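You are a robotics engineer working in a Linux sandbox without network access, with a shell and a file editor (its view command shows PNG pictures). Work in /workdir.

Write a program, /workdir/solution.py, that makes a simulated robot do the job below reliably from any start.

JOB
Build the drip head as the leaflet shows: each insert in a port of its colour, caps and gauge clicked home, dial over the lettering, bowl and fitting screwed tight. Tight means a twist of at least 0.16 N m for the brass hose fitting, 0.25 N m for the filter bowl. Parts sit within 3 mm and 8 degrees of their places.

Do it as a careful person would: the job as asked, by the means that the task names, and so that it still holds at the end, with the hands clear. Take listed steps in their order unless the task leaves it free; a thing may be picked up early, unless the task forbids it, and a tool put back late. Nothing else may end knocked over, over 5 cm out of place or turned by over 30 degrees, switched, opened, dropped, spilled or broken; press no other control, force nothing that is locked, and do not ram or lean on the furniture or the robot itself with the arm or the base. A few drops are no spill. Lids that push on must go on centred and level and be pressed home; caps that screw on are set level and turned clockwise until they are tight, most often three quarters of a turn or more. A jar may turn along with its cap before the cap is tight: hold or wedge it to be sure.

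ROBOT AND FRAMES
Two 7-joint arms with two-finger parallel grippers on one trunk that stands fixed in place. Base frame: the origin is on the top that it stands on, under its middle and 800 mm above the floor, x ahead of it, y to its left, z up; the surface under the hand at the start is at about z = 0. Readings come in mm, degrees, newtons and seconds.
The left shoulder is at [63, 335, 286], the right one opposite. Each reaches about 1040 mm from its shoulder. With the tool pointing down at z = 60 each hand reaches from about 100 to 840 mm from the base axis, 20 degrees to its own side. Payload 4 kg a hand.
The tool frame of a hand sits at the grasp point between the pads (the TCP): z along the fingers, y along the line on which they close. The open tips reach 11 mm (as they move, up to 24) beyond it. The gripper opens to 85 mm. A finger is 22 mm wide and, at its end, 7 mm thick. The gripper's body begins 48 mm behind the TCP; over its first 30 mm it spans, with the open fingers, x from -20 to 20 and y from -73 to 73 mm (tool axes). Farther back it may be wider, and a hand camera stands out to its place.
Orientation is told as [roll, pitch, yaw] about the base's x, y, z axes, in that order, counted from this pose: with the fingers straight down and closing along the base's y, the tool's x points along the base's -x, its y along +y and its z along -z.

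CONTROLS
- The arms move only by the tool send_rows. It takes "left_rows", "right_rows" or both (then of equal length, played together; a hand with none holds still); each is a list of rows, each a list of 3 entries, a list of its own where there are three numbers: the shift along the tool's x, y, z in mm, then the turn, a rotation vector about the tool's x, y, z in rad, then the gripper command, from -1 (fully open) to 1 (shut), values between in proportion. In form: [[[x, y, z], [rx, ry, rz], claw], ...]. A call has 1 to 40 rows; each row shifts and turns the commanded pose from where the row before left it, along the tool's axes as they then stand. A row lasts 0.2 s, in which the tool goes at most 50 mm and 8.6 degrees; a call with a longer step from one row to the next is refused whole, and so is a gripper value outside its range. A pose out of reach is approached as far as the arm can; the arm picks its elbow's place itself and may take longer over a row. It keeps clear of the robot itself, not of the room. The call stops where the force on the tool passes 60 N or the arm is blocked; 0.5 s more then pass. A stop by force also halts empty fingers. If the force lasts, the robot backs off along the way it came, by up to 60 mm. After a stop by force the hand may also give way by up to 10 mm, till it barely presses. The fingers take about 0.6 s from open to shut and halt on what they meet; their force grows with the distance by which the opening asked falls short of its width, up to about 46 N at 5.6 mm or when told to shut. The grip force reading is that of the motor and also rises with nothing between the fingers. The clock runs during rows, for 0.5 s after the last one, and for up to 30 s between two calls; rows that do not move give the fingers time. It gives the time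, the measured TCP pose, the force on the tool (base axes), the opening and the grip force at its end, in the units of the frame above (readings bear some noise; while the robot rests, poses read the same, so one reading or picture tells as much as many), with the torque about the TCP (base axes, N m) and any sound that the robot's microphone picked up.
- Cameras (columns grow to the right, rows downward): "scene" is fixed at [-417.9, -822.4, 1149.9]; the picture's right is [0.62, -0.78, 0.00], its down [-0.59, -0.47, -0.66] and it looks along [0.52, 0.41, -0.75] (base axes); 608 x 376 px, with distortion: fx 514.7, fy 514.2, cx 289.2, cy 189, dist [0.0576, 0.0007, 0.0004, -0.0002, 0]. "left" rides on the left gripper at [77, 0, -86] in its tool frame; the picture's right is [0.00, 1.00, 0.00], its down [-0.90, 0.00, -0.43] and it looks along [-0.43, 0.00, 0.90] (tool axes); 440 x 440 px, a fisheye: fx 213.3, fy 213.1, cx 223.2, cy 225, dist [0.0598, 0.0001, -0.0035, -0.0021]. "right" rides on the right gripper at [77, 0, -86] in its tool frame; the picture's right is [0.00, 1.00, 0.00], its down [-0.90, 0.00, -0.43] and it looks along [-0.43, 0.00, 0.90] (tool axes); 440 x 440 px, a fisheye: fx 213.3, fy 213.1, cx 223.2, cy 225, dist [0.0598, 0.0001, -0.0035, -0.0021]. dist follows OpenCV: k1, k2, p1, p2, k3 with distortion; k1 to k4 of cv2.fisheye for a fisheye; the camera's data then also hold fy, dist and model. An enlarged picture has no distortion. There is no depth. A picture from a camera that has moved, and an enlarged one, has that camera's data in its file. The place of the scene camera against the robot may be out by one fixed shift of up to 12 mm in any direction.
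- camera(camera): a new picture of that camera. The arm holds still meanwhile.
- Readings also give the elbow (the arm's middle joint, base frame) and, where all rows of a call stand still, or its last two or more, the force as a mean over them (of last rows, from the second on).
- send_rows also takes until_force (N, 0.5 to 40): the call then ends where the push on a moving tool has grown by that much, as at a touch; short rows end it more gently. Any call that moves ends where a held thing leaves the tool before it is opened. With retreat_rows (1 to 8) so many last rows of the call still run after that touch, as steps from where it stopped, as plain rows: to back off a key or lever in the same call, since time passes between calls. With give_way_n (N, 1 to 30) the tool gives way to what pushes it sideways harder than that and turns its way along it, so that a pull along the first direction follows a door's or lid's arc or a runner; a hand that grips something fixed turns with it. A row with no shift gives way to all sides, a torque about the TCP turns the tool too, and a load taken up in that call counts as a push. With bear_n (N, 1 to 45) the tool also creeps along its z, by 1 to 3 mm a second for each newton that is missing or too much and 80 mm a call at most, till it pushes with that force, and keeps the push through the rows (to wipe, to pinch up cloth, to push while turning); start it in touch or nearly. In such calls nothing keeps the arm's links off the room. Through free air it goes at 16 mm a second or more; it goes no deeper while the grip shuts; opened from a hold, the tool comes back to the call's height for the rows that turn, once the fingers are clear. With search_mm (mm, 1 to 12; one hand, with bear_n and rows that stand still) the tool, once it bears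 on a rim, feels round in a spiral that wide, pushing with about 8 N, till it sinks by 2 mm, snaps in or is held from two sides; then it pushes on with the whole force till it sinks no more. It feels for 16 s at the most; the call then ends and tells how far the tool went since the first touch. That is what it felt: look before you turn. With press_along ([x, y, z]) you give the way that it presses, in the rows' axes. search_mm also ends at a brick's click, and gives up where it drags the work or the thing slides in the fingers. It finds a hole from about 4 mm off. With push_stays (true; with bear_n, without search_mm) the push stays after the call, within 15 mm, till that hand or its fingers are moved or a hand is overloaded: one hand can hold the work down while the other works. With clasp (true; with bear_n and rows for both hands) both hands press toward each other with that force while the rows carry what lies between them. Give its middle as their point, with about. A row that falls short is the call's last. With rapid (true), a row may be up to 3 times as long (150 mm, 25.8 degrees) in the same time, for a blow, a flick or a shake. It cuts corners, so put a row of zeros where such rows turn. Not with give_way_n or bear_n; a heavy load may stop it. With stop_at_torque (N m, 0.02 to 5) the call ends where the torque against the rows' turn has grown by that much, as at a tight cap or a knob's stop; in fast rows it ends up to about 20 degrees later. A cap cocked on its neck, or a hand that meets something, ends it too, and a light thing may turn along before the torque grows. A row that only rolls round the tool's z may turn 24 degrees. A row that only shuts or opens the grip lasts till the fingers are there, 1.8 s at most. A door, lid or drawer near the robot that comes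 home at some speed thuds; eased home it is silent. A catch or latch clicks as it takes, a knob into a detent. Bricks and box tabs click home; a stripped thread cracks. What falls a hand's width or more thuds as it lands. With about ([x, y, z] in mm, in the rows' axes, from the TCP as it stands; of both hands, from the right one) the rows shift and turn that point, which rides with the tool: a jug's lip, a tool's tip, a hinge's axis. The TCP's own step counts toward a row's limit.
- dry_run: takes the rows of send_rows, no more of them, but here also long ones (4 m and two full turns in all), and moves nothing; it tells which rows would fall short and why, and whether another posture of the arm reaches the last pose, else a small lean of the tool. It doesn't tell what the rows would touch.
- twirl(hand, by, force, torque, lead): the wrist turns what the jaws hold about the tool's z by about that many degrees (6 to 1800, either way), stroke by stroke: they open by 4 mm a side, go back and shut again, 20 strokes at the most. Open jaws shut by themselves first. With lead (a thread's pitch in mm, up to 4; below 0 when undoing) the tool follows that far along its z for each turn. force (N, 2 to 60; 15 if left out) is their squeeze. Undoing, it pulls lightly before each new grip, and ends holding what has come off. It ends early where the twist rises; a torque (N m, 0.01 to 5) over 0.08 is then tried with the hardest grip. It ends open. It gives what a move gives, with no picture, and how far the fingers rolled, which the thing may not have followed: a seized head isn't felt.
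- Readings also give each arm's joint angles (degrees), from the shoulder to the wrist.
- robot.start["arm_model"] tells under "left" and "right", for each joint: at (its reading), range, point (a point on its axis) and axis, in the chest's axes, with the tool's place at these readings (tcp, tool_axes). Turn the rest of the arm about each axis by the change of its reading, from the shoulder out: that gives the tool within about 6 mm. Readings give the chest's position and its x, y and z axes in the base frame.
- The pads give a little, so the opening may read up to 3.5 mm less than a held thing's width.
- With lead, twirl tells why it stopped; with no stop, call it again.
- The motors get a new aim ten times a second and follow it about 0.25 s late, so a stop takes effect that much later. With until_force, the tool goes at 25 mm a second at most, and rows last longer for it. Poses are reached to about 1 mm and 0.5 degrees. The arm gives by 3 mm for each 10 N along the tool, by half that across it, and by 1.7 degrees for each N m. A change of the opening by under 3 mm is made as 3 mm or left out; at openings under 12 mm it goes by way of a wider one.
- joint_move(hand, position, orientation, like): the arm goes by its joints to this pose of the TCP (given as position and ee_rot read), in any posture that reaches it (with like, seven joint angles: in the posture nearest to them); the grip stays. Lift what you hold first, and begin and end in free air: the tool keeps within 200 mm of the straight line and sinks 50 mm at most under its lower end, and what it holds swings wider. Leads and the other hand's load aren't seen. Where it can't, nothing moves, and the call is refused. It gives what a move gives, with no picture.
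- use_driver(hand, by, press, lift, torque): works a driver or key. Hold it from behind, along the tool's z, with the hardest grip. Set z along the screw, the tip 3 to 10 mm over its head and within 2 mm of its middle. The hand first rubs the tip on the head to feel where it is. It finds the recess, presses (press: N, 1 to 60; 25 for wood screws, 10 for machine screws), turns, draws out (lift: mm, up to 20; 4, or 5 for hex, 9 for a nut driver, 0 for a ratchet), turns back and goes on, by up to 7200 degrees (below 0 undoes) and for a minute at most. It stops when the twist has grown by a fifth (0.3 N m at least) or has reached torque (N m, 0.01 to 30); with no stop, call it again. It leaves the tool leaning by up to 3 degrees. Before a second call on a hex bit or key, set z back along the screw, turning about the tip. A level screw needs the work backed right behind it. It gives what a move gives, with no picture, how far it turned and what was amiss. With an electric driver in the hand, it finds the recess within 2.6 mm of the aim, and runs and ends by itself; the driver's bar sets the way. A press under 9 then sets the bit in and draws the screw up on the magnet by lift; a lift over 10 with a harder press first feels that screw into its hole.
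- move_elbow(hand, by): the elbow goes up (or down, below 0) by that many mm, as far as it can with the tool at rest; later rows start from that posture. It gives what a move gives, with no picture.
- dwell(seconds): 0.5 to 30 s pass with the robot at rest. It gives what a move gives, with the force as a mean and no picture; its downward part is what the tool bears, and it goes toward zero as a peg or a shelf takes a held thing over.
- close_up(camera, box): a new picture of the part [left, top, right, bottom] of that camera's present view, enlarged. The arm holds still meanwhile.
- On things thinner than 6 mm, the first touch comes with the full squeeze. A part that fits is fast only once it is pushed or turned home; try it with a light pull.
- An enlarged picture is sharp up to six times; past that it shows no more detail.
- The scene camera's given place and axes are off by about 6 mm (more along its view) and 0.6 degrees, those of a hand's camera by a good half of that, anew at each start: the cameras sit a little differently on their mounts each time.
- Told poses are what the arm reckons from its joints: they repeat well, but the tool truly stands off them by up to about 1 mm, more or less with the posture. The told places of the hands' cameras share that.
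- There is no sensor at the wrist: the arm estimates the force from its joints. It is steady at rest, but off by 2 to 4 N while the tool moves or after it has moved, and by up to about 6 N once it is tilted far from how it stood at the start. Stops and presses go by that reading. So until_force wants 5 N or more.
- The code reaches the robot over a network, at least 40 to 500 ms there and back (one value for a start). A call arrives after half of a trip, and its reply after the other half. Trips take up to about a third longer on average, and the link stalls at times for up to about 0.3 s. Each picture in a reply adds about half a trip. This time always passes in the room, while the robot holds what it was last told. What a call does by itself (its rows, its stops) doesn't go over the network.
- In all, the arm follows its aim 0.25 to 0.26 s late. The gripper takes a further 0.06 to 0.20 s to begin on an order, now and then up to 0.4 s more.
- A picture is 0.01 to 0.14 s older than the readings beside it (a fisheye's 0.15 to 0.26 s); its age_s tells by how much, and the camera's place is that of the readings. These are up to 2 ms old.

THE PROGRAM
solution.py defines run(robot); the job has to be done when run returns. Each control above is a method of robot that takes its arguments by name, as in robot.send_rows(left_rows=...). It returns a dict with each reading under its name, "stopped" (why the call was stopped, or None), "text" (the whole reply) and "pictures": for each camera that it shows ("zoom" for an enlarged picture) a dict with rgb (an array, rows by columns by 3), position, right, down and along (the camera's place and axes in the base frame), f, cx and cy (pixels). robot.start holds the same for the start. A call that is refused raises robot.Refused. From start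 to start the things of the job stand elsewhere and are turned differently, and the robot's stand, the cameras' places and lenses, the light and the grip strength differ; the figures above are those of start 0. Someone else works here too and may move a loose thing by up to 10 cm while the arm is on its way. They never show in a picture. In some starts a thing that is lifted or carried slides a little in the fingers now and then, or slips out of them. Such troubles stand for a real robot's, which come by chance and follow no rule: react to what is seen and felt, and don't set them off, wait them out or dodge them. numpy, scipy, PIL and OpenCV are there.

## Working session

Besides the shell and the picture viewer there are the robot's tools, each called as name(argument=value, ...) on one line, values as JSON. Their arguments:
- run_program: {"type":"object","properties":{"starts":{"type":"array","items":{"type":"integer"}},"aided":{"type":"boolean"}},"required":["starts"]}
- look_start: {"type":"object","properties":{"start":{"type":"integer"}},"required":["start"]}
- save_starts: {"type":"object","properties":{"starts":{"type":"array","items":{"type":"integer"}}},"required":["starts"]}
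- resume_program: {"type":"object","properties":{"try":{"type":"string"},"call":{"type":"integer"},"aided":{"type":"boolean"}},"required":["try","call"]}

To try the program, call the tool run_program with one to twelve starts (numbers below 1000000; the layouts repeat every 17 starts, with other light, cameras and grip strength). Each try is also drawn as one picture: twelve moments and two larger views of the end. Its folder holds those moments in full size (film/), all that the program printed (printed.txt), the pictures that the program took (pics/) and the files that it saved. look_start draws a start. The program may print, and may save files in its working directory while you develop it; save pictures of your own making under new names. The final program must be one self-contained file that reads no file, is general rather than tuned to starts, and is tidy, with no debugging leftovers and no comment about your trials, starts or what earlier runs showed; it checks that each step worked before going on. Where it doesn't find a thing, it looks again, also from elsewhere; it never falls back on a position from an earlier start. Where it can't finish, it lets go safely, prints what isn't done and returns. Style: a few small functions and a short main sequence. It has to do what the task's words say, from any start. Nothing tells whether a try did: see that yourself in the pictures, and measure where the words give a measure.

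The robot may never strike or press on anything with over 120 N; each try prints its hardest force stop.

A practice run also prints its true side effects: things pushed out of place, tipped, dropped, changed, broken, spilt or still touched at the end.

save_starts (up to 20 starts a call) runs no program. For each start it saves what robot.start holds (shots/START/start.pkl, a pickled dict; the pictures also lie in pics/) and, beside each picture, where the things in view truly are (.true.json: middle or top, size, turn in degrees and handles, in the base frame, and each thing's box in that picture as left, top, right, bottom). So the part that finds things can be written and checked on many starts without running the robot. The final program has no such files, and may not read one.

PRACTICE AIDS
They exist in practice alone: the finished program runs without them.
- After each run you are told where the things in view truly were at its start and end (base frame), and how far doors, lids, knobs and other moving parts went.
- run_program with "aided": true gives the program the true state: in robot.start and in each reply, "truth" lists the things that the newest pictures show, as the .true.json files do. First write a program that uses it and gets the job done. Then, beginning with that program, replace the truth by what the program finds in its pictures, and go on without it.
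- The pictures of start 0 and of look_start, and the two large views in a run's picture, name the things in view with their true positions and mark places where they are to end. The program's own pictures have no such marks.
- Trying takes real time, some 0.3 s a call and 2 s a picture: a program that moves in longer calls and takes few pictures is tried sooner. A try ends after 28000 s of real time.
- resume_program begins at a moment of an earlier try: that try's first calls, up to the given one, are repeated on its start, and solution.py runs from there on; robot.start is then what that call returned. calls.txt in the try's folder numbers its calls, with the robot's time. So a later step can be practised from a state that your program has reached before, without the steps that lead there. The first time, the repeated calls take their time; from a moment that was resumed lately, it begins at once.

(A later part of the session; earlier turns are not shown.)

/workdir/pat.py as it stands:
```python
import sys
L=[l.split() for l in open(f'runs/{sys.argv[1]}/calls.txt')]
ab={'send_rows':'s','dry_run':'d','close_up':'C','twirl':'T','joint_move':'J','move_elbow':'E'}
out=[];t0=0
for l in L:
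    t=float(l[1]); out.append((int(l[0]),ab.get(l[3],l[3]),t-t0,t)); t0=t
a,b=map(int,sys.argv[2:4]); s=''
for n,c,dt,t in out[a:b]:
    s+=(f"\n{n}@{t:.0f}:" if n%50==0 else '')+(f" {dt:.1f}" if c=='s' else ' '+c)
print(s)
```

run_program(starts=[112,113,114,115,116,117,118,119,120,121,122,123])

```text
start 112: the program ran to its end; ended at 2354 s after 1144 calls; force stops 0; side effects: none; picture: runs/053_start112/film.png
truly, at the start (base frame, mm): red flow insert middle [374.0, -765.0, 14.0], turned 177.0 degrees; green flow insert middle [278.0, -593.0, 27.0], turned -124.0 degrees; blue flow insert middle [153.0, -665.0, 7.0], turned 83.0 degrees; blue flow insert middle [240.0, -638.0, 27.0], turned 163.0 degrees; red flow insert middle [190.0, -767.0, 14.0], turned -167.0 degrees; green flow insert middle [174.0, -730.0, 14.0], turned 126.0 degrees; inlet strainer middle [209.0, -96.0, 27.0], turned -109.0 degrees; orange seal middle [298.0, -55.0, 24.0], turned -90.0 degrees; filter screen middle [314.0, -138.0, 38.0], turned 157.0 degrees; barbed cap middle [218.0, -326.0, 27.0], turned -85.0 degrees; barbed cap middle [205.0, -443.0, 37.0], turned -90.0 degrees; barbed cap middle [137.0, -619.0, 14.0], turned 159.0 degrees; barbed cap middle [103.0, -669.0, 14.0], turned -177.0 degrees; barbed cap middle [268.0, -700.0, 27.0], turned -155.0 degrees; barbed cap middle [329.0, -584.0, 27.0], turned 56.0 degrees; brass hose fitting middle [135.0, -13.0, 17.0], turned -38.0 degrees
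truly, at the end (base frame, mm): red flow insert middle [274.0, -457.0, 63.0], turned 105.0 degrees; green flow insert middle [324.0, -457.0, 63.0], turned 77.0 degrees; blue flow insert middle [323.0, -507.0, 63.0], turned -140.0 degrees; blue flow insert middle [273.0, -407.0, 63.0], turned 103.0 degrees; red flow insert middle [323.0, -407.0, 63.0], turned 46.0 degrees; green flow insert middle [273.0, -507.0, 63.0], turned -126.0 degrees; inlet strainer middle [299.0, -214.0, 63.0], turned -16.0 degrees; orange seal middle [299.0, -283.0, 52.0], turned 71.0 degrees; filter screen middle [298.0, -283.0, 92.0], turned -137.0 degrees; barbed cap middle [323.0, -407.0, 73.0], turned 59.0 degrees; barbed cap middle [273.0, -507.0, 73.0], turned 164.0 degrees; barbed cap middle [323.0, -457.0, 73.0], turned 74.0 degrees; barbed cap middle [323.0, -507.0, 73.0], turned 127.0 degrees; barbed cap middle [273.0, -407.0, 73.0], turned -36.0 degrees; barbed cap middle [273.0, -457.0, 73.0], turned -76.0 degrees; brass hose fitting middle [299.0, -213.0, 78.0], turned 37.0 degrees
Trouble with the seal: the fingers did not close on the seal.
Trouble with the strainer: the fingers did not close on the strainer.
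Trouble with the cap: something lies where the cap was to be put down.

start 113: the program ran to its end; ended at 2499 s after 987 calls; force stops 0; side effects: none; picture: runs/053_start113/film.png
truly, at the start (base frame, mm): red flow insert middle [369.0, -393.0, 14.0], turned 24.0 degrees; green flow insert middle [335.0, -317.0, 27.0], turned -153.0 degrees; blue flow insert middle [151.0, -268.0, 14.0], turned 11.0 degrees; blue flow insert middle [249.0, -331.0, 27.0], turned -20.0 degrees; red flow insert middle [381.0, -252.0, 27.0], turned -127.0 degrees; green flow insert middle [386.0, -202.0, 27.0], turned -146.0 degrees; inlet strainer middle [249.0, 282.0, 27.0], turned 98.0 degrees; orange seal middle [298.0, 295.0, 24.0], turned -90.0 degrees; filter screen middle [145.0, 185.0, 25.0], turned -43.0 degrees; barbed cap middle [205.0, -35.0, 37.0], turned -90.0 degrees; barbed cap middle [217.0, 172.0, 27.0], turned -163.0 degrees; barbed cap middle [263.0, -227.0, 27.0], turned -98.0 degrees; barbed cap middle [194.0, -409.0, 14.0], turned -13.0 degrees; barbed cap middle [254.0, -274.0, 27.0], turned -23.0 degrees; barbed cap middle [155.0, -330.0, 14.0], turned 82.0 degrees; brass hose fitting middle [220.0, 326.0, 30.0], turned 44.0 degrees
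truly, at the end (base frame, mm): red flow insert middle [274.0, -106.0, 63.0], turned 40.0 degrees; green flow insert middle [273.0, -156.0, 63.0], turned -98.0 degrees; blue flow insert middle [274.0, -56.0, 63.0], turned 151.0 degrees; blue flow insert middle [323.0, -156.0, 63.0], turned -76.0 degrees; red flow insert middle [324.0, -56.0, 63.0], turned -7.0 degrees; green flow insert middle [324.0, -106.0, 63.0], turned 5.0 degrees; inlet strainer middle [299.0, 137.0, 63.0], turned -124.0 degrees; orange seal middle [299.0, 68.0, 52.0], turned 135.0 degrees; filter screen middle [299.0, 68.0, 92.0], turned 74.0 degrees; barbed cap middle [274.0, -106.0, 73.0], turned 2.0 degrees; barbed cap middle [324.0, -56.0, 73.0], turned 90.0 degrees; barbed cap middle [324.0, -156.0, 73.0], turned 48.0 degrees; barbed cap middle [274.0, -156.0, 73.0], turned 71.0 degrees; barbed cap middle [324.0, -106.0, 73.0], turned 91.0 degrees; barbed cap middle [274.0, -56.0, 73.0], turned -178.0 degrees; brass hose fitting middle [299.0, 138.0, 78.0], turned 92.0 degrees
Trouble with the fitting: the fitting's seat is not where it was.
Trouble with the cap: the left arm was stopped: stopped in row 25 (left hand): the held thing left the tool; the commanded pose is now the measured one.

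start 114: the program ran to its end; ended at 2020 s after 984 calls; force stops 0; side effects: none; picture: runs/053_start114/film.png
truly, at the start (base frame, mm): red flow insert middle [246.0, -555.0, 27.0], turned -147.0 degrees; green flow insert middle [135.0, -495.0, 14.0], turned 127.0 degrees; blue flow insert middle [402.0, -449.0, 27.0], turned -20.0 degrees; blue flow insert middle [253.0, -459.0, 27.0], turned 101.0 degrees; red flow insert middle [252.0, -598.0, 27.0], turned -163.0 degrees; green flow insert middle [283.0, -489.0, 27.0], turned -172.0 degrees; inlet strainer middle [210.0, -163.0, 27.0], turned -46.0 degrees; orange seal middle [298.0, 45.0, 24.0], turned -90.0 degrees; filter screen middle [160.0, -31.0, 25.0], turned -153.0 degrees; barbed cap middle [153.0, -608.0, 14.0], turned -170.0 degrees; barbed cap middle [205.0, -343.0, 37.0], turned -90.0 degrees; barbed cap middle [198.0, -530.0, 27.0], turned -61.0 degrees; barbed cap middle [343.0, -563.0, 27.0], turned -120.0 degrees; barbed cap middle [444.0, -666.0, 14.0], turned 132.0 degrees; barbed cap middle [296.0, -640.0, 14.0], turned 53.0 degrees; brass hose fitting middle [132.0, 78.0, 17.0], turned 130.0 degrees
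truly, at the end (base frame, mm): red flow insert middle [324.0, -309.0, 63.0], turned -164.0 degrees; green flow insert middle [274.0, -409.0, 63.0], turned -172.0 degrees; blue flow insert middle [273.0, -309.0, 63.0], turned 142.0 degrees; blue flow insert middle [324.0, -408.0, 63.0], turned 171.0 degrees; red flow insert middle [274.0, -359.0, 63.0], turned 169.0 degrees; green flow insert middle [324.0, -359.0, 63.0], turned -21.0 degrees; inlet strainer middle [297.0, -115.0, 63.0], turned 43.0 degrees; orange seal middle [298.0, -186.0, 52.0], turned 0.0 degrees; filter screen middle [298.0, -184.0, 92.0], turned 164.0 degrees; barbed cap middle [273.0, -309.0, 73.0], turned 3.0 degrees; barbed cap middle [324.0, -409.0, 73.0], turned -119.0 degrees; barbed cap middle [274.0, -409.0, 73.0], turned -132.0 degrees; barbed cap middle [324.0, -359.0, 73.0], turned 92.0 degrees; barbed cap middle [274.0, -359.0, 73.0], turned 116.0 degrees; barbed cap middle [323.0, -309.0, 73.0], turned -59.0 degrees; brass hose fitting middle [298.0, -115.0, 78.0], turned 120.0 degrees

start 115: the program ran to its end; ended at 1949 s after 919 calls; force stops 0; side effects: none; picture: runs/053_start115/film.png
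truly, at the start (base frame, mm): red flow insert middle [337.0, -387.0, 27.0], turned 60.0 degrees; green flow insert middle [158.0, -466.0, 14.0], turned 94.0 degrees; blue flow insert middle [328.0, -516.0, 14.0], turned -33.0 degrees; blue flow insert middle [380.0, -376.0, 27.0], turned -35.0 degrees; red flow insert middle [332.0, -557.0, 14.0], turned -169.0 degrees; green flow insert middle [192.0, -531.0, 14.0], turned 178.0 degrees; inlet strainer middle [176.0, 36.0, 14.0], turned 85.0 degrees; orange seal middle [298.0, 145.0, 24.0], turned -90.0 degrees; filter screen middle [300.0, 52.0, 38.0], turned -100.0 degrees; barbed cap middle [205.0, -412.0, 27.0], turned -23.0 degrees; barbed cap middle [111.0, -465.0, 14.0], turned -80.0 degrees; barbed cap middle [390.0, -332.0, 27.0], turned -35.0 degrees; barbed cap middle [267.0, -469.0, 27.0], turned 93.0 degrees; barbed cap middle [248.0, -375.0, 27.0], turned 80.0 degrees; barbed cap middle [377.0, -546.0, 14.0], turned 0.0 degrees; brass hose fitting middle [128.0, 259.0, 17.0], turned -67.0 degrees
truly, at the end (base frame, mm): red flow insert middle [274.0, -257.0, 63.0], turned -166.0 degrees; green flow insert middle [324.0, -257.0, 63.0], turned -144.0 degrees; blue flow insert middle [273.0, -207.0, 63.0], turned -50.0 degrees; blue flow insert middle [324.0, -307.0, 63.0], turned -125.0 degrees; red flow insert middle [324.0, -207.0, 63.0], turned 161.0 degrees; green flow insert middle [274.0, -307.0, 63.0], turned -48.0 degrees; inlet strainer middle [299.0, -13.0, 63.0], turned 11.0 degrees; orange seal middle [298.0, -83.0, 52.0], turned 164.0 degrees; filter screen middle [298.0, -83.0, 92.0], turned 77.0 degrees; barbed cap middle [324.0, -307.0, 73.0], turned -89.0 degrees; barbed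 cap middle [274.0, -307.0, 73.0], turned -91.0 degrees; barbed cap middle [323.0, -207.0, 73.0], turned 70.0 degrees; barbed cap middle [273.0, -207.0, 73.0], turned 95.0 degrees; barbed cap middle [324.0, -257.0, 73.0], turned -162.0 degrees; barbed cap middle [274.0, -257.0, 73.0], turned 155.0 degrees; brass hose fitting middle [298.0, -13.0, 78.0], turned 137.0 degrees

start 116: the program ran to its end; ended at 6739 s after 8552 calls; force stops 0; side effects: none; picture: runs/053_start116/film.png
truly, at the start (base frame, mm): red flow insert middle [276.0, -340.0, 27.0], turned -27.0 degrees; green flow insert middle [386.0, -255.0, 27.0], turned 23.0 degrees; blue flow insert middle [391.0, -371.0, 27.0], turned 26.0 degrees; blue flow insert middle [129.0, -346.0, 14.0], turned 131.0 degrees; red flow insert middle [346.0, -402.0, 27.0], turned 77.0 degrees; green flow insert middle [387.0, -518.0, 14.0], turned -138.0 degrees; inlet strainer middle [297.0, 140.0, 27.0], turned -65.0 degrees; orange seal middle [298.0, 195.0, 24.0], turned -90.0 degrees; filter screen middle [163.0, 116.0, 25.0], turned -5.0 degrees; barbed cap middle [191.0, 163.0, 27.0], turned 92.0 degrees; barbed cap middle [252.0, -410.0, 27.0], turned -60.0 degrees; barbed cap middle [384.0, -485.0, 24.0], turned -92.0 degrees; barbed cap middle [315.0, -331.0, 27.0], turned 66.0 degrees; barbed cap middle [105.0, -419.0, 14.0], turned 135.0 degrees; barbed cap middle [135.0, -540.0, 14.0], turned 10.0 degrees; brass hose fitting middle [136.0, 270.0, 17.0], turned 156.0 degrees
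truly, at the end (base frame, mm): red flow insert middle [277.0, -340.0, 27.0], turned -27.0 degrees; green flow insert middle [274.0, -257.0, 63.0], turned -95.0 degrees; blue flow insert middle [274.0, -157.0, 63.0], turned 85.0 degrees; red flow insert middle [274.0, -207.0, 63.0], turned -102.0 degrees; green flow insert middle [387.0, -518.0, 14.0], turned -138.0 degrees; inlet strainer middle [299.0, 36.0, 63.0], turned 27.0 degrees; orange seal middle [300.0, -34.0, 52.0], turned -133.0 degrees; filter screen middle [299.0, -33.0, 92.0], turned -155.0 degrees; barbed cap middle [190.0, 166.0, 27.0], turned 98.0 degrees; barbed cap middle [253.0, -410.0, 27.0], turned -62.0 degrees; barbed cap middle [384.0, -485.0, 24.0], turned -92.0 degrees; barbed cap middle [315.0, -331.0, 27.0], turned 67.0 degrees; barbed cap middle [105.0, -419.0, 14.0], turned 135.0 degrees; barbed cap middle [135.0, -540.0, 14.0], turned 10.0 degrees; brass hose fitting middle [299.0, 37.0, 78.0], turned 93.0 degrees; filter bowl middle [299.0, -33.0, 92.0], turned -160.0 degrees
Trouble with the fitting: the fitting is not where it was seen.
Trouble with the blue insert: neither hand gets at the blue insert.
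Trouble with the blue insert: neither hand gets at the blue insert.
Trouble with the blue insert: neither hand gets at the blue insert.
Trouble with the blue insert: neither hand gets at the blue insert.
Trouble with the blue insert: neither hand gets at the blue insert.
Trouble with the blue insert: neither hand gets at the blue insert.
Trouble with the blue insert: neither hand gets at the blue insert.
Trouble with the blue insert: neither hand gets at the blue insert.
Not done: the blue insert could not be fitted, nor what comes after it.

start 117: the program ran to its end; ended at 2379 s after 1050 calls; force stops 0; side effects: none; picture: runs/053_start117/film.png
truly, at the start (base frame, mm): red flow insert middle [390.0, -406.0, 27.0], turned 156.0 degrees; green flow insert middle [171.0, -571.0, 14.0], turned -158.0 degrees; blue flow insert middle [360.0, -675.0, 14.0], turned -90.0 degrees; blue flow insert middle [315.0, -588.0, 27.0], turned -8.0 degrees; red flow insert middle [376.0, -447.0, 27.0], turned -5.0 degrees; green flow insert middle [252.0, -559.0, 27.0], turned -71.0 degrees; inlet strainer middle [291.0, 141.0, 14.0], turned 95.0 degrees; orange seal middle [298.0, 45.0, 24.0], turned -90.0 degrees; filter screen middle [220.0, -193.0, 38.0], turned -94.0 degrees; barbed cap middle [115.0, 6.0, 14.0], turned -145.0 degrees; barbed cap middle [360.0, -545.0, 27.0], turned 16.0 degrees; barbed cap middle [241.0, -521.0, 27.0], turned -119.0 degrees; barbed cap middle [354.0, -630.0, 14.0], turned -64.0 degrees; barbed cap middle [307.0, -532.0, 27.0], turned -22.0 degrees; barbed cap middle [132.0, -643.0, 14.0], turned -171.0 degrees; brass hose fitting middle [149.0, 94.0, 17.0], turned -119.0 degrees
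truly, at the end (base frame, mm): red flow insert middle [273.0, -357.0, 63.0], turned -38.0 degrees; green flow insert middle [273.0, -407.0, 63.0], turned -82.0 degrees; blue flow insert middle [323.0, -407.0, 63.0], turned -32.0 degrees; blue flow insert middle [273.0, -307.0, 63.0], turned -101.0 degrees; red flow insert middle [323.0, -307.0, 63.0], turned -110.0 degrees; green flow insert middle [323.0, -357.0, 63.0], turned -101.0 degrees; inlet strainer middle [298.0, -113.0, 63.0], turned -88.0 degrees; orange seal middle [298.0, -183.0, 52.0], turned 123.0 degrees; filter screen middle [298.0, -183.0, 92.0], turned -3.0 degrees; barbed cap middle [273.0, -357.0, 73.0], turned 40.0 degrees; barbed cap middle [323.0, -357.0, 73.0], turned 24.0 degrees; barbed cap middle [323.0, -407.0, 73.0], turned 47.0 degrees; barbed cap middle [273.0, -307.0, 73.0], turned 155.0 degrees; barbed cap middle [323.0, -307.0, 73.0], turned 88.0 degrees; barbed cap middle [273.0, -407.0, 73.0], turned -63.0 degrees; brass hose fitting middle [298.0, -113.0, 78.0], turned -31.0 degrees

start 118: the program did not end by itself; ended at 542 s after 268 calls; force stops 0; side effects: none; picture: runs/053_start118/film.png
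truly, at the start (base frame, mm): red flow insert middle [156.0, -747.0, 14.0], turned 19.0 degrees; green flow insert middle [351.0, -678.0, 27.0], turned -93.0 degrees; blue flow insert middle [332.0, -618.0, 27.0], turned -40.0 degrees; blue flow insert middle [114.0, -626.0, 14.0], turned 68.0 degrees; red flow insert middle [311.0, -689.0, 27.0], turned 168.0 degrees; green flow insert middle [289.0, -582.0, 27.0], turned -161.0 degrees; inlet strainer middle [246.0, 27.0, 14.0], turned -144.0 degrees; orange seal middle [298.0, -55.0, 24.0], turned -90.0 degrees; filter screen middle [201.0, -208.0, 38.0], turned 179.0 degrees; barbed cap middle [296.0, -149.0, 27.0], turned -27.0 degrees; barbed cap middle [205.0, -443.0, 37.0], turned -90.0 degrees; barbed cap middle [268.0, -691.0, 27.0], turned -2.0 degrees; barbed cap middle [156.0, -641.0, 14.0], turned 170.0 degrees; barbed cap middle [374.0, -737.0, 14.0], turned 77.0 degrees; barbed cap middle [390.0, -562.0, 27.0], turned -98.0 degrees; brass hose fitting middle [76.0, -14.0, 17.0], turned 3.0 degrees
truly, at the end (base frame, mm): red flow insert middle [156.0, -747.0, 14.0], turned 19.0 degrees; green flow insert middle [351.0, -678.0, 27.0], turned -93.0 degrees; blue flow insert middle [332.0, -618.0, 27.0], turned -40.0 degrees; blue flow insert middle [114.0, -626.0, 14.0], turned 68.0 degrees; red flow insert middle [311.0, -689.0, 27.0], turned 168.0 degrees; green flow insert middle [289.0, -582.0, 27.0], turned -161.0 degrees; inlet strainer middle [298.0, -213.0, 63.0], turned -142.0 degrees; orange seal middle [298.0, -283.0, 52.0], turned 46.0 degrees; filter screen middle [201.0, -208.0, 38.0], turned 179.0 degrees; barbed cap middle [295.0, -152.0, 27.0], turned -111.0 degrees; barbed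 cap middle [205.0, -443.0, 37.0], turned -90.0 degrees; barbed cap middle [268.0, -689.0, 27.0], turned 83.0 degrees; barbed cap middle [156.0, -641.0, 14.0], turned 170.0 degrees; barbed cap middle [374.0, -737.0, 14.0], turned 77.0 degrees; barbed cap middle [387.0, -562.0, 27.0], turned 178.0 degrees; brass hose fitting middle [76.0, -14.0, 17.0], turned 3.0 degrees

start 119: the program ran to its end; ended at 1937 s after 935 calls; force stops 0; side effects: none; picture: runs/053_start119/film.png
truly, at the start (base frame, mm): red flow insert middle [249.0, -427.0, 27.0], turned -33.0 degrees; green flow insert middle [190.0, -524.0, 14.0], turned -43.0 degrees; blue flow insert middle [400.0, -368.0, 27.0], turned 155.0 degrees; blue flow insert middle [288.0, -469.0, 27.0], turned -151.0 degrees; red flow insert middle [213.0, -480.0, 27.0], turned 80.0 degrees; green flow insert middle [379.0, -540.0, 7.0], turned -179.0 degrees; inlet strainer middle [244.0, 93.0, 27.0], turned -161.0 degrees; orange seal middle [298.0, 145.0, 24.0], turned -90.0 degrees; filter screen middle [203.0, -18.0, 38.0], turned -13.0 degrees; barbed cap middle [108.0, -423.0, 14.0], turned 23.0 degrees; barbed cap middle [205.0, -243.0, 37.0], turned -90.0 degrees; barbed cap middle [256.0, -386.0, 27.0], turned -13.0 degrees; barbed cap middle [181.0, -563.0, 14.0], turned 58.0 degrees; barbed cap middle [165.0, -466.0, 15.0], turned -102.0 degrees; barbed cap middle [141.0, -515.0, 14.0], turned 8.0 degrees; brass hose fitting middle [167.0, 206.0, 17.0], turned -72.0 degrees
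truly, at the end (base frame, mm): red flow insert middle [323.0, -207.0, 63.0], turned -124.0 degrees; green flow insert middle [324.0, -257.0, 63.0], turned 138.0 degrees; blue flow insert middle [323.0, -307.0, 63.0], turned -57.0 degrees; blue flow insert middle [273.0, -207.0, 63.0], turned -136.0 degrees; red flow insert middle [273.0, -257.0, 63.0], turned 159.0 degrees; green flow insert middle [274.0, -307.0, 63.0], turned -64.0 degrees; inlet strainer middle [298.0, -13.0, 63.0], turned 170.0 degrees; orange seal middle [298.0, -83.0, 52.0], turned 120.0 degrees; filter screen middle [298.0, -83.0, 92.0], turned 75.0 degrees; barbed cap middle [323.0, -307.0, 73.0], turned 60.0 degrees; barbed cap middle [273.0, -257.0, 73.0], turned 179.0 degrees; barbed cap middle [273.0, -207.0, 73.0], turned -11.0 degrees; barbed cap middle [273.0, -307.0, 73.0], turned 20.0 degrees; barbed cap middle [323.0, -207.0, 73.0], turned -51.0 degrees; barbed cap middle [323.0, -257.0, 73.0], turned 56.0 degrees; brass hose fitting middle [298.0, -13.0, 78.0], turned 101.0 degrees

start 120: the program ran to its end; ended at 3498 s after 1595 calls; force stops 0; side effects: none; picture: runs/053_start120/film.png
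truly, at the start (base frame, mm): red flow insert middle [381.0, -336.0, 27.0], turned -70.0 degrees; green flow insert middle [169.0, -462.0, 14.0], turned 89.0 degrees; blue flow insert middle [384.0, -243.0, 27.0], turned -1.0 degrees; blue flow insert middle [339.0, -283.0, 27.0], turned 105.0 degrees; red flow insert middle [162.0, -356.0, 14.0], turned 18.0 degrees; green flow insert middle [393.0, -449.0, 14.0], turned 45.0 degrees; inlet strainer middle [194.0, 198.0, 27.0], turned 96.0 degrees; orange seal middle [298.0, 245.0, 24.0], turned -90.0 degrees; filter screen middle [240.0, 193.0, 38.0], turned 25.0 degrees; barbed cap middle [241.0, 264.0, 27.0], turned 17.0 degrees; barbed cap middle [129.0, 146.0, 14.0], turned 30.0 degrees; barbed cap middle [150.0, -414.0, 14.0], turned -37.0 degrees; barbed cap middle [210.0, -360.0, 27.0], turned 43.0 degrees; barbed cap middle [286.0, -323.0, 27.0], turned 86.0 degrees; barbed cap middle [341.0, -339.0, 27.0], turned 99.0 degrees; brass hose fitting middle [214.0, 332.0, 17.0], turned 10.0 degrees
truly, at the end (base frame, mm): red flow insert middle [323.0, -106.0, 63.0], turned -145.0 degrees; green flow insert middle [323.0, -156.0, 63.0], turned -75.0 degrees; blue flow insert middle [273.0, -106.0, 63.0], turned 104.0 degrees; blue flow insert middle [323.0, -206.0, 63.0], turned 13.0 degrees; red flow insert middle [273.0, -156.0, 63.0], turned 82.0 degrees; green flow insert middle [274.0, -207.0, 63.0], turned -59.0 degrees; inlet strainer middle [297.0, 88.0, 63.0], turned -171.0 degrees; orange seal middle [297.0, 18.0, 52.0], turned 125.0 degrees; filter screen middle [298.0, 18.0, 92.0], turned 15.0 degrees; barbed cap middle [323.0, -106.0, 73.0], turned -93.0 degrees; barbed cap middle [273.0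, -106.0, 73.0], turned 124.0 degrees; barbed cap middle [274.0, -206.0, 73.0], turned 81.0 degrees; barbed cap middle [273.0, -156.0, 73.0], turned 59.0 degrees; barbed cap middle [324.0, -206.0, 73.0], turned 87.0 degrees; barbed cap middle [323.0, -156.0, 73.0], turned 34.0 degrees; brass hose fitting middle [297.0, 88.0, 78.0], turned -178.0 degrees
Trouble with the fitting: the left arm was stopped: stopped in row 16 (left hand): the held thing left the tool; the commanded pose is now the measured one.
Trouble with the fitting: the right arm was stopped: stopped in row 5 (right hand): the held thing left the tool; the commanded pose is now the measured one.
Trouble with the green insert: the right arm was stopped: stopped in row 5 (right hand): the held thing left the tool; the commanded pose is now the measured one.
Trouble with the cap: the right arm was stopped: stopped in row 9 (right hand): the held thing left the tool; the commanded pose is now the measured one.
Trouble with the cap: the cap is not where it was seen.
Trouble with the cap: the right arm was stopped: stopped in row 5 (right hand): the held thing left the tool; the commanded pose is now the measured one.
Trouble with the cap: the right arm was stopped: stopped in row 6 (right hand): the held thing left the tool; the commanded pose is now the measured one.

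start 121: the program ran to its end; ended at 1997 s after 988 calls; force stops 0; side effects: none; picture: runs/053_start121/film.png
truly, at the start (base frame, mm): red flow insert middle [356.0, -737.0, 14.0], turned -43.0 degrees; green flow insert middle [271.0, -565.0, 27.0], turned 117.0 degrees; blue flow insert middle [210.0, -674.0, 27.0], turned -128.0 degrees; blue flow insert middle [176.0, -671.0, 14.0], turned -89.0 degrees; red flow insert middle [321.0, -566.0, 27.0], turned -88.0 degrees; green flow insert middle [395.0, -608.0, 27.0], turned 40.0 degrees; inlet strainer middle [257.0, 43.0, 14.0], turned 179.0 degrees; orange seal middle [298.0, -55.0, 24.0], turned -90.0 degrees; filter screen middle [217.0, -237.0, 38.0], turned 4.0 degrees; barbed cap middle [278.0, -634.0, 27.0], turned 32.0 degrees; barbed cap middle [152.0, -708.0, 14.0], turned 12.0 degrees; barbed cap middle [234.0, -576.0, 27.0], turned 29.0 degrees; barbed cap middle [115.0, -660.0, 14.0], turned -84.0 degrees; barbed cap middle [223.0, -331.0, 27.0], turned -9.0 degrees; barbed cap middle [188.0, -755.0, 14.0], turned 106.0 degrees; brass hose fitting middle [205.0, -20.0, 30.0], turned 51.0 degrees
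truly, at the end (base frame, mm): red flow insert middle [323.0, -407.0, 63.0], turned -41.0 degrees; green flow insert middle [274.0, -507.0, 63.0], turned 128.0 degrees; inlet strainer middle [297.0, -213.0, 63.0], turned 30.0 degrees; orange seal middle [298.0, -283.0, 52.0], turned -30.0 degrees; filter screen middle [298.0, -283.0, 92.0], turned -54.0 degrees; barbed cap middle [273.0, -457.0, 73.0], turned -101.0 degrees; barbed cap middle [324.0, -507.0, 73.0], turned 75.0 degrees; barbed cap middle [323.0, -457.0, 73.0], turned 153.0 degrees; barbed cap middle [274.0, -507.0, 73.0], turned -136.0 degrees; barbed cap middle [323.0, -407.0, 73.0], turned 20.0 degrees; barbed cap middle [273.0, -407.0, 73.0], turned 19.0 degrees; brass hose fitting middle [297.0, -213.0, 78.0], turned -88.0 degrees; filter bowl middle [298.0, -283.0, 92.0], turned 76.0 degrees; pressure gauge middle [298.0, -359.0, 84.0], turned -90.0 degrees; grow bag rim middle [129.0, 736.0, 193.0]; small spray bottle trigger middle [280.0, -814.0, 180.0], turned to -0.0 degrees (shut 0.0, open 20.0)
truly, parts that move: small spray bottle trigger turns from 0 (shut) to 20 (open) degrees: -0 at the start, -0 to -0 on the way, -0 at the end
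Trouble with the strainer: the strainer is not where it was seen.

start 122: the program ran to its end; ended at 2411 s after 1144 calls; force stops 0; side effects: none; picture: runs/053_start122/film.png
truly, at the start (base frame, mm): red flow insert middle [365.0, -389.0, 27.0], turned -118.0 degrees; green flow insert middle [283.0, -378.0, 27.0], turned 28.0 degrees; blue flow insert middle [332.0, -402.0, 27.0], turned 69.0 degrees; blue flow insert middle [131.0, -394.0, 14.0], turned 2.0 degrees; red flow insert middle [381.0, -444.0, 27.0], turned -59.0 degrees; green flow insert middle [385.0, -521.0, 14.0], turned 133.0 degrees; inlet strainer middle [125.0, 24.0, 14.0], turned -50.0 degrees; orange seal middle [298.0, 145.0, 24.0], turned -90.0 degrees; filter screen middle [205.0, 94.0, 38.0], turned -46.0 degrees; barbed cap middle [229.0, -372.0, 27.0], turned 14.0 degrees; barbed cap middle [205.0, -243.0, 37.0], turned -90.0 degrees; barbed cap middle [283.0, -417.0, 27.0], turned 179.0 degrees; barbed cap middle [178.0, -564.0, 14.0], turned 152.0 degrees; barbed cap middle [128.0, -457.0, 14.0], turned 33.0 degrees; barbed cap middle [261.0, -483.0, 27.0], turned -114.0 degrees; brass hose fitting middle [246.0, 232.0, 17.0], turned 22.0 degrees
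truly, at the end (base frame, mm): red flow insert middle [323.0, -208.0, 63.0], turned 14.0 degrees; green flow insert middle [323.0, -258.0, 63.0], turned 132.0 degrees; blue flow insert middle [323.0, -308.0, 63.0], turned 25.0 degrees; blue flow insert middle [273.0, -208.0, 63.0], turned 34.0 degrees; red flow insert middle [273.0, -258.0, 63.0], turned -134.0 degrees; green flow insert middle [273.0, -308.0, 63.0], turned 31.0 degrees; inlet strainer middle [298.0, -14.0, 63.0], turned 7.0 degrees; orange seal middle [298.0, -85.0, 52.0], turned -90.0 degrees; filter screen middle [298.0, -84.0, 92.0], turned -45.0 degrees; barbed cap middle [273.0, -208.0, 73.0], turned -132.0 degrees; barbed cap middle [323.0, -308.0, 73.0], turned 61.0 degrees; barbed cap middle [323.0, -258.0, 73.0], turned 56.0 degrees; barbed cap middle [273.0, -258.0, 73.0], turned 18.0 degrees; barbed cap middle [323.0, -208.0, 73.0], turned -22.0 degrees; barbed cap middle [273.0, -308.0, 73.0], turned 132.0 degrees; brass hose fitting middle [298.0, -14.0, 78.0], turned -172.0 degrees
Trouble with the cap: the cap is not where it was seen.

start 123: the program ran to its end; ended at 2566 s after 1206 calls; force stops 0; side effects: none; picture: runs/053_start123/film.png
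truly, at the start (base frame, mm): red flow insert middle [278.0, -411.0, 27.0], turned -24.0 degrees; green flow insert middle [397.0, -422.0, 27.0], turned 6.0 degrees; blue flow insert middle [350.0, -575.0, 14.0], turned 114.0 degrees; blue flow insert middle [200.0, -463.0, 27.0], turned 109.0 degrees; red flow insert middle [193.0, -562.0, 14.0], turned 104.0 degrees; green flow insert middle [312.0, -405.0, 27.0], turned 66.0 degrees; inlet strainer middle [137.0, 24.0, 14.0], turned 117.0 degrees; orange seal middle [298.0, 145.0, 24.0], turned -90.0 degrees; filter screen middle [211.0, 56.0, 38.0], turned -10.0 degrees; barbed cap middle [138.0, 83.0, 14.0], turned -139.0 degrees; barbed cap middle [388.0, -323.0, 27.0], turned 49.0 degrees; barbed cap middle [144.0, -552.0, 14.0], turned -86.0 degrees; barbed cap middle [312.0, -453.0, 27.0], turned -52.0 degrees; barbed cap middle [367.0, -535.0, 14.0], turned 7.0 degrees; barbed cap middle [114.0, -400.0, 14.0], turned -3.0 degrees; brass hose fitting middle [192.0, 292.0, 17.0], turned -100.0 degrees
truly, at the end (base frame, mm): red flow insert middle [324.0, -207.0, 63.0], turned 67.0 degrees; green flow insert middle [273.0, -307.0, 63.0], turned 170.0 degrees; blue flow insert middle [323.0, -307.0, 63.0], turned 111.0 degrees; blue flow insert middle [274.0, -207.0, 63.0], turned 94.0 degrees; red flow insert middle [274.0, -257.0, 63.0], turned -74.0 degrees; green flow insert middle [323.0, -257.0, 63.0], turned 109.0 degrees; inlet strainer middle [298.0, -13.0, 63.0], turned -18.0 degrees; orange seal middle [299.0, -84.0, 52.0], turned -89.0 degrees; filter screen middle [299.0, -83.0, 92.0], turned 125.0 degrees; barbed cap middle [323.0, -307.0, 73.0], turned 134.0 degrees; barbed cap middle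 [323.0, -257.0, 73.0], turned -40.0 degrees; barbed cap middle [273.0, -257.0, 73.0], turned 120.0 degrees; barbed cap middle [273.0, -207.0, 73.0], turned 128.0 degrees; barbed cap middle [273.0, -307.0, 73.0], turned -64.0 degrees; barbed cap middle [323.0, -207.0, 73.0], turned 72.0 degrees; brass hose fitting middle [299.0, -13.0, 78.0], turned 95.0 degrees
Trouble with the strainer: neither hand gets at the strainer.
Trouble with the strainer: neither hand gets at the strainer.
Trouble with the strainer: neither hand gets at the strainer.
Trouble with the cap: the cap is not where it was seen.
```

```bash
cd /workdir; cat load.txt; cat runs/053_start118/printed.txt | tail -8; ls -la --time-style=full-iso runs/053_start1*/printed.txt | awk '{print $7,$9}' | cut -c1-8,19-; dmesg 2>/dev/null | grep -i "oom\|killed" | tail -3; python3 pat.py 053_start118 240 268; wc -l fz1.txt; grep -c "NONE\|LOOP\|ERROR" fz1.txt; grep "NONE\|LOOP\|ERROR" fz1.txt | cut -c1-150 | head -30; python3 pat.py 053_start116 0 8552 | tr -d '\n' | sed -E 's/[0-9]+@[0-9]+://g; s/( d){40}/ D/g; s/ 1\.[01]//g' | cut -c1500-2900
```

```text
               total        used        free      shared  buff/cache   available
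Mem:            3984        3337         429          13         459         647
Swap:              0           0           0
%CPU   RSS COMMAND
66.9 258964 python3.13
12.9 285620 python3.13
11.8 286532 python3.13
11.0 285256 python3.13
10.9 287420 python3.13
10.9 287708 python3.13
10.3 289144 python3.13
16:16:26 runs/053_start112/printed.txt
16:19:51 runs/053_start113/printed.txt
15:19:14 runs/053_start114/printed.txt
15:19:14 runs/053_start115/printed.txt
18:22:56 runs/053_start116/printed.txt
15:19:32 runs/053_start117/printed.txt
15:19:55 runs/053_start118/printed.txt
15:19:54 runs/053_start119/printed.txt
16:40:21 runs/053_start120/printed.txt
15:43:51 runs/053_start121/printed.txt
16:21:06 runs/053_start122/printed.txt
16:23:38 runs/053_start123/printed.txt
 C d 4.9 C d 4.9 C d 5.0
250@502: C d 8.7 d C 1.6 1.1 3.4 1.2 2.0 d 3.4 C 2.1 1.2 2.0 1.2 2.1 C
313 fz1.txt
60
049_start64 7 red insert 145 [ 385. -402.   13.] h-41 x-1 2s NONE
049_start64 1 seal 145 [ 332. -140.   49.] h0 x0 0s NONE
049_start64 1 seal 145 [341. -20.  49.] h0 x0 0s NONE
052_start108 3 fitting -55 [221. -73.  13.] h137 x-1 4s NONE
052_start109 1 seal 345 [262. 151.  49.] h0 x0 1s NONE
052_start108 5 bowl -55 [  98. -219.    0.] h115 x-1 11s NONE
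052_start102 3 fitting 144 [237. 107.  13.] h179 x-1 23s NONE
052_start102 2 strainer 144 [397.  -8.  13.] h37 x-1 1s NONE
049_start66 5 bowl 46 [ 210. -155.   13.] h-86 x-1 28s NONE
049_start62 1 seal 295 [340.  94.  49.] h0 x0 0s NONE
049_start60 5 bowl 346 [238. 439.   0.] h176 x-1 3s NONE
049_start71 13 cap 145 [ 187. -272.   13.] h-90 x-1 5s NONE
049_start60 2 strainer 346 [255. 249.  13.] h-88 x-1 1s NONE
052_start109 1 seal 345 [318.  74.  49.] h0 x0 0s NONE
049_start60 1 seal 346 [335.  84.  49.] h0 x0 0s NONE
049_start69 13 cap 244 [76. 94.  0.] h92 x-1 4s NONE
049_start69 1 seal 244 [253. -25.  49.] h0 x0 0s NONE
052_start102 5 bowl 144 [398. -84.  13.] h67 x-1 3s NONE
049_start62 10 green insert 295 [ 317. -215.   13.] h-62 x-1 2s NONE
049_start71 4 screen 145 [248.  20.  13.] h23 x-1 33s NONE
049_start64 5 bowl 145 [353.  56.  13.] h-57 x-1 2s NONE
052_start109 10 green insert 345 [ 371. -163.   13.] h76 x-1 3s NONE
049_start60 4 screen 346 [235. 193.  13.] h75 x-1 24s NONE
052_start102 5 bowl 144 [363.   1.  13.] h117 x-1 13s NONE
049_start69 7 red insert 244 [ 145. -214.    0.] h128 x-1 1s NONE
049_start59 7 red insert 45 [ 330. -467.   13.] h121 x-1 1s NONE
049_start59 10 green insert 45 [ 261. -451.   13.] h-41 x-1 1s NONE
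049_start64 17 cap 145 [ 383. -158.   13.] h-86 x-1 4s NONE
049_start65 13 cap 195 [167.   4.   0.] h-173 x-1 2s NONE
052_start109 3 fitting 345 [261. 234.  13.] h164 x-1 20s NONE
2 d 3.0 E 1.4 d C 1.6 3.4 1.7 1.8 d 6.2 E 1.4 C 1.4 2.8 1.2 2.2 d 5.0 d C 1.6 1.2 3.4 1.7 2.0 d 4.9 C 2.9 1.2 4.3 1.4 2.2 C d 4.0 C 2.4 1.2 1.6 2.0 d 7.0 C 2.4 1.2 2.6 T T 2.2 2.3 d 5.0 E d 8.6 d C 1.5 3.4 2.0 1.9 d 4.9 C 2.4 2.0 1.2 2.3 C d 8.2 d 7.0 d C 1.5 1.2 1.2 3.4 1.2 1.7 d 6.6 E C 2.1 1.2 1.2 2.0 1.4 2.2 C d 3.4 d C 1.6 1.2 1.2 3.3 1.4 1.7 d 4. C 2.6 2.0 1.3 2.2 C D d 5.5 E J D D D D D D D D D D D D D D D D D d d d d d d d d d d d d d d d d d d d d d d d d d d d d d 7.8 C d 5.0 C d 5.0 C d 4.9 E C d 8.8 1.8 d 8.8 C d 5.0 C d 5.0 C d 5.0 C d 4.0 C 2.7 1.2 0.9 1.9 d 5.0 d 9.4 1.4 1.4 d d 8.8 1.7 D D D D D D D D D D D D D D D D D D D D d d d d d d d d d d d 7.1 C d 5.0 C d 5.0 E C d 5.0 C d 8.9 1.8 d 9.0 C d 5.0 C d 5.0 C d 5.0 C d 4.0 C 2.7 1. 0.9 1.8 d 5.0 D D d d d d d d d d d d d d d d d d d d d d d d d d d d d d d d d d d d d d d d d 9.5 1.4 E 1.4 d d 8.8 1.8 D D D D D D D D D D D D D D D D D d d d d d d d 7.6 C d 5.0 C d 5.0 C d 4.9 E C d 8.8 1.7 d 8.8 C d 5.0 C d 5.0 C d 5.0 C d 3.9 C 2.6 1.2 1.2 0.9 1.8 d 5.0 d d d d d d d d d d d d d d d d d d d d d d d d d d d d d d d d 9.4 1.4 1.3 E d d 8.8 1. D D D D D D D D D D D D D D D D D D d d d d d d d d d d d d d d d d d d d d d d d d d d d d d d d 7.0 C d 5.0 C d 4.9 E C d 5.0 C d 8.8 1.8 d 8.8 C d 4.9 C d 5.0 C d 5.0 C d 3.9 C 2.7 0.9 1.8 d 4.9 2.1 1.6 d 6.2 C C C d 3.3 C C C d 3.3 C C C d 3.4 C C C d 3.4 C C C d 3.4 C 
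```

```bash
cd /workdir; for r in runs/*_start{14,31,65}; do [ -f $r/log.txt ] && { echo $r; grep -a -A4 "blue insert \[ *1[23][0-9]\.\|noway" $r/log.txt | grep -av "found\|MOVED\|elbow" | sed -E 's/ [0-9]+s [0-9]+r\]/]/; s/  +/ /g' | cut -c1-170 | head -12; }; done; for r in runs/*_start{16,33,67}; do [ -f $r/log.txt ] && { echo $r; grep -a "\] fitting \[\|found fitting\|DONE 2" $r/log.txt | sed -E 's/  +/ /g' | cut -c1-130 | head -4; }; done
```

```text
runs/038_start14
--
[556] noway 21 88 right hand would fall short: row 9, 10, 11, 12, 13, 14 (row 9: joint 6, 7 at its end (1 is at the shoulder); short by 31.0 mm and 19.0 degrees; no clear
[556] >>> Trying again: neither hand gets at the blue insert.
[568] refit True [87. 85. 82. 84. 87. 85. 82. 84.] by [ 0.4 -0.2] at [ 324.1 -257.7] yaw -0.15 #50
[568] seated True 4 [43.] err [ 51.1 -100.7 0. ] tilt 0 #51
[571] refit True [85. 85.] by [-0.2 0.3] at [ 323.9 -257.3] yaw -0.14 #52
--
--
[649] blue insert [ 129.5 -345.7 14. ] seat right cost 5.6 (#0, dry 0) t40dy165 > t40dy105 w14 r7
[656] inspect False n3 0.84 moved 1.2 err [ 1.2 -0.7 -0. ] tilt 0 #53 #54
[658] blue insert [ 130.2 -346.7 14. ] seat right cost 5.4 (#0, dry 0) t40dy165 > t40dy105 w14 r7
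[659] inspect True n4 0.84 moved 0.1 err [ 1.3 -0.7 -0. ] tilt 0 #55
runs/049_start65
--
[636] blue insert [ 130.4 -347.1 14. ] seat right cost 5.4 (#2, dry 42) t40dy165 > t40dy76 w14 r7
[643] inspect False n3 0.86 moved 0.6 err [ 0.9 -1.1 -0.3] tilt 0 #63 #64
[672] blue insert [ 129.9 -347.1 13.7] seat right cost 9.5 (#2, dry 21) t40dy165 > t40dy121 w14 r7
[673] inspect True n4 0.86 moved 0.2 err [ 1. -1. -0.4] tilt 0 #65
[677] feel False went 46.0/45 side [ 0.2 0.1 -0.2] F [ 1.3 -0.3 0.8]
[678] grip 28>8 read 13.6 force 27.6
[679] short: ["right hand out of reach, approached as far as the arm can: row 1 (row 1: the arm would meet the robot's body; short by 8.0 mm and 0.0 degrees)"]
runs/038_start16
[101 168s 418r] found fitting [80.9 0. 16.7] _ 0.60 err [-0.5 1. -0.2] tilt 90
[217 363s 672r] DONE 2 strainer
[219 370s 679r] fitting [80.9 0. 16.7] lay left cost 13.3 (#0, dry 0) t30uy3 > t30uy-150 w58.0 r7
[239 413s 735r] fitting [229.6 -88.6 29.7] stand right cost 12.3 (#0, dry 0) t50uy120 > t40dy180 w33.4 r7
runs/045_start33
[119 220s 330r] found fitting [78.4 -0.2 16.7] _ 0.53 err [ 2.9 0.8 -0.3] tilt 90
[334 648s 737r] DONE 2 strainer
[337 665s 756r] fitting [78.4 -0.2 16.7] lay right cost 13.5 (#0, dry 0) t30uy2 > t30uy150 w58.0 r7
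[361 729s 824r] fitting [229.8 -89. 29.7] stand left cost 12.7 (#0, dry 0) t40uy75 > t50dy-135 w33.4 r7
runs/048_start67
[119 239s 596r] found fitting [82.1 0.1 16.7] _ 0.60 err [ 0.6 1.1 -0.4] tilt 90
[282 582s 929r] DONE 2 strainer
[285 615s 980r] fitting [82.1 0.1 16.7] lay right cost 13.4 (#0, dry 0) t20uy3 > t20uy150 w58.0 r7
[305 668s 1046r] fitting [ 228. -103.7 29.7] stand left cost 12.7 (#0, dry 0) t40uy60 > t50dy-135 w33.4 r7
```

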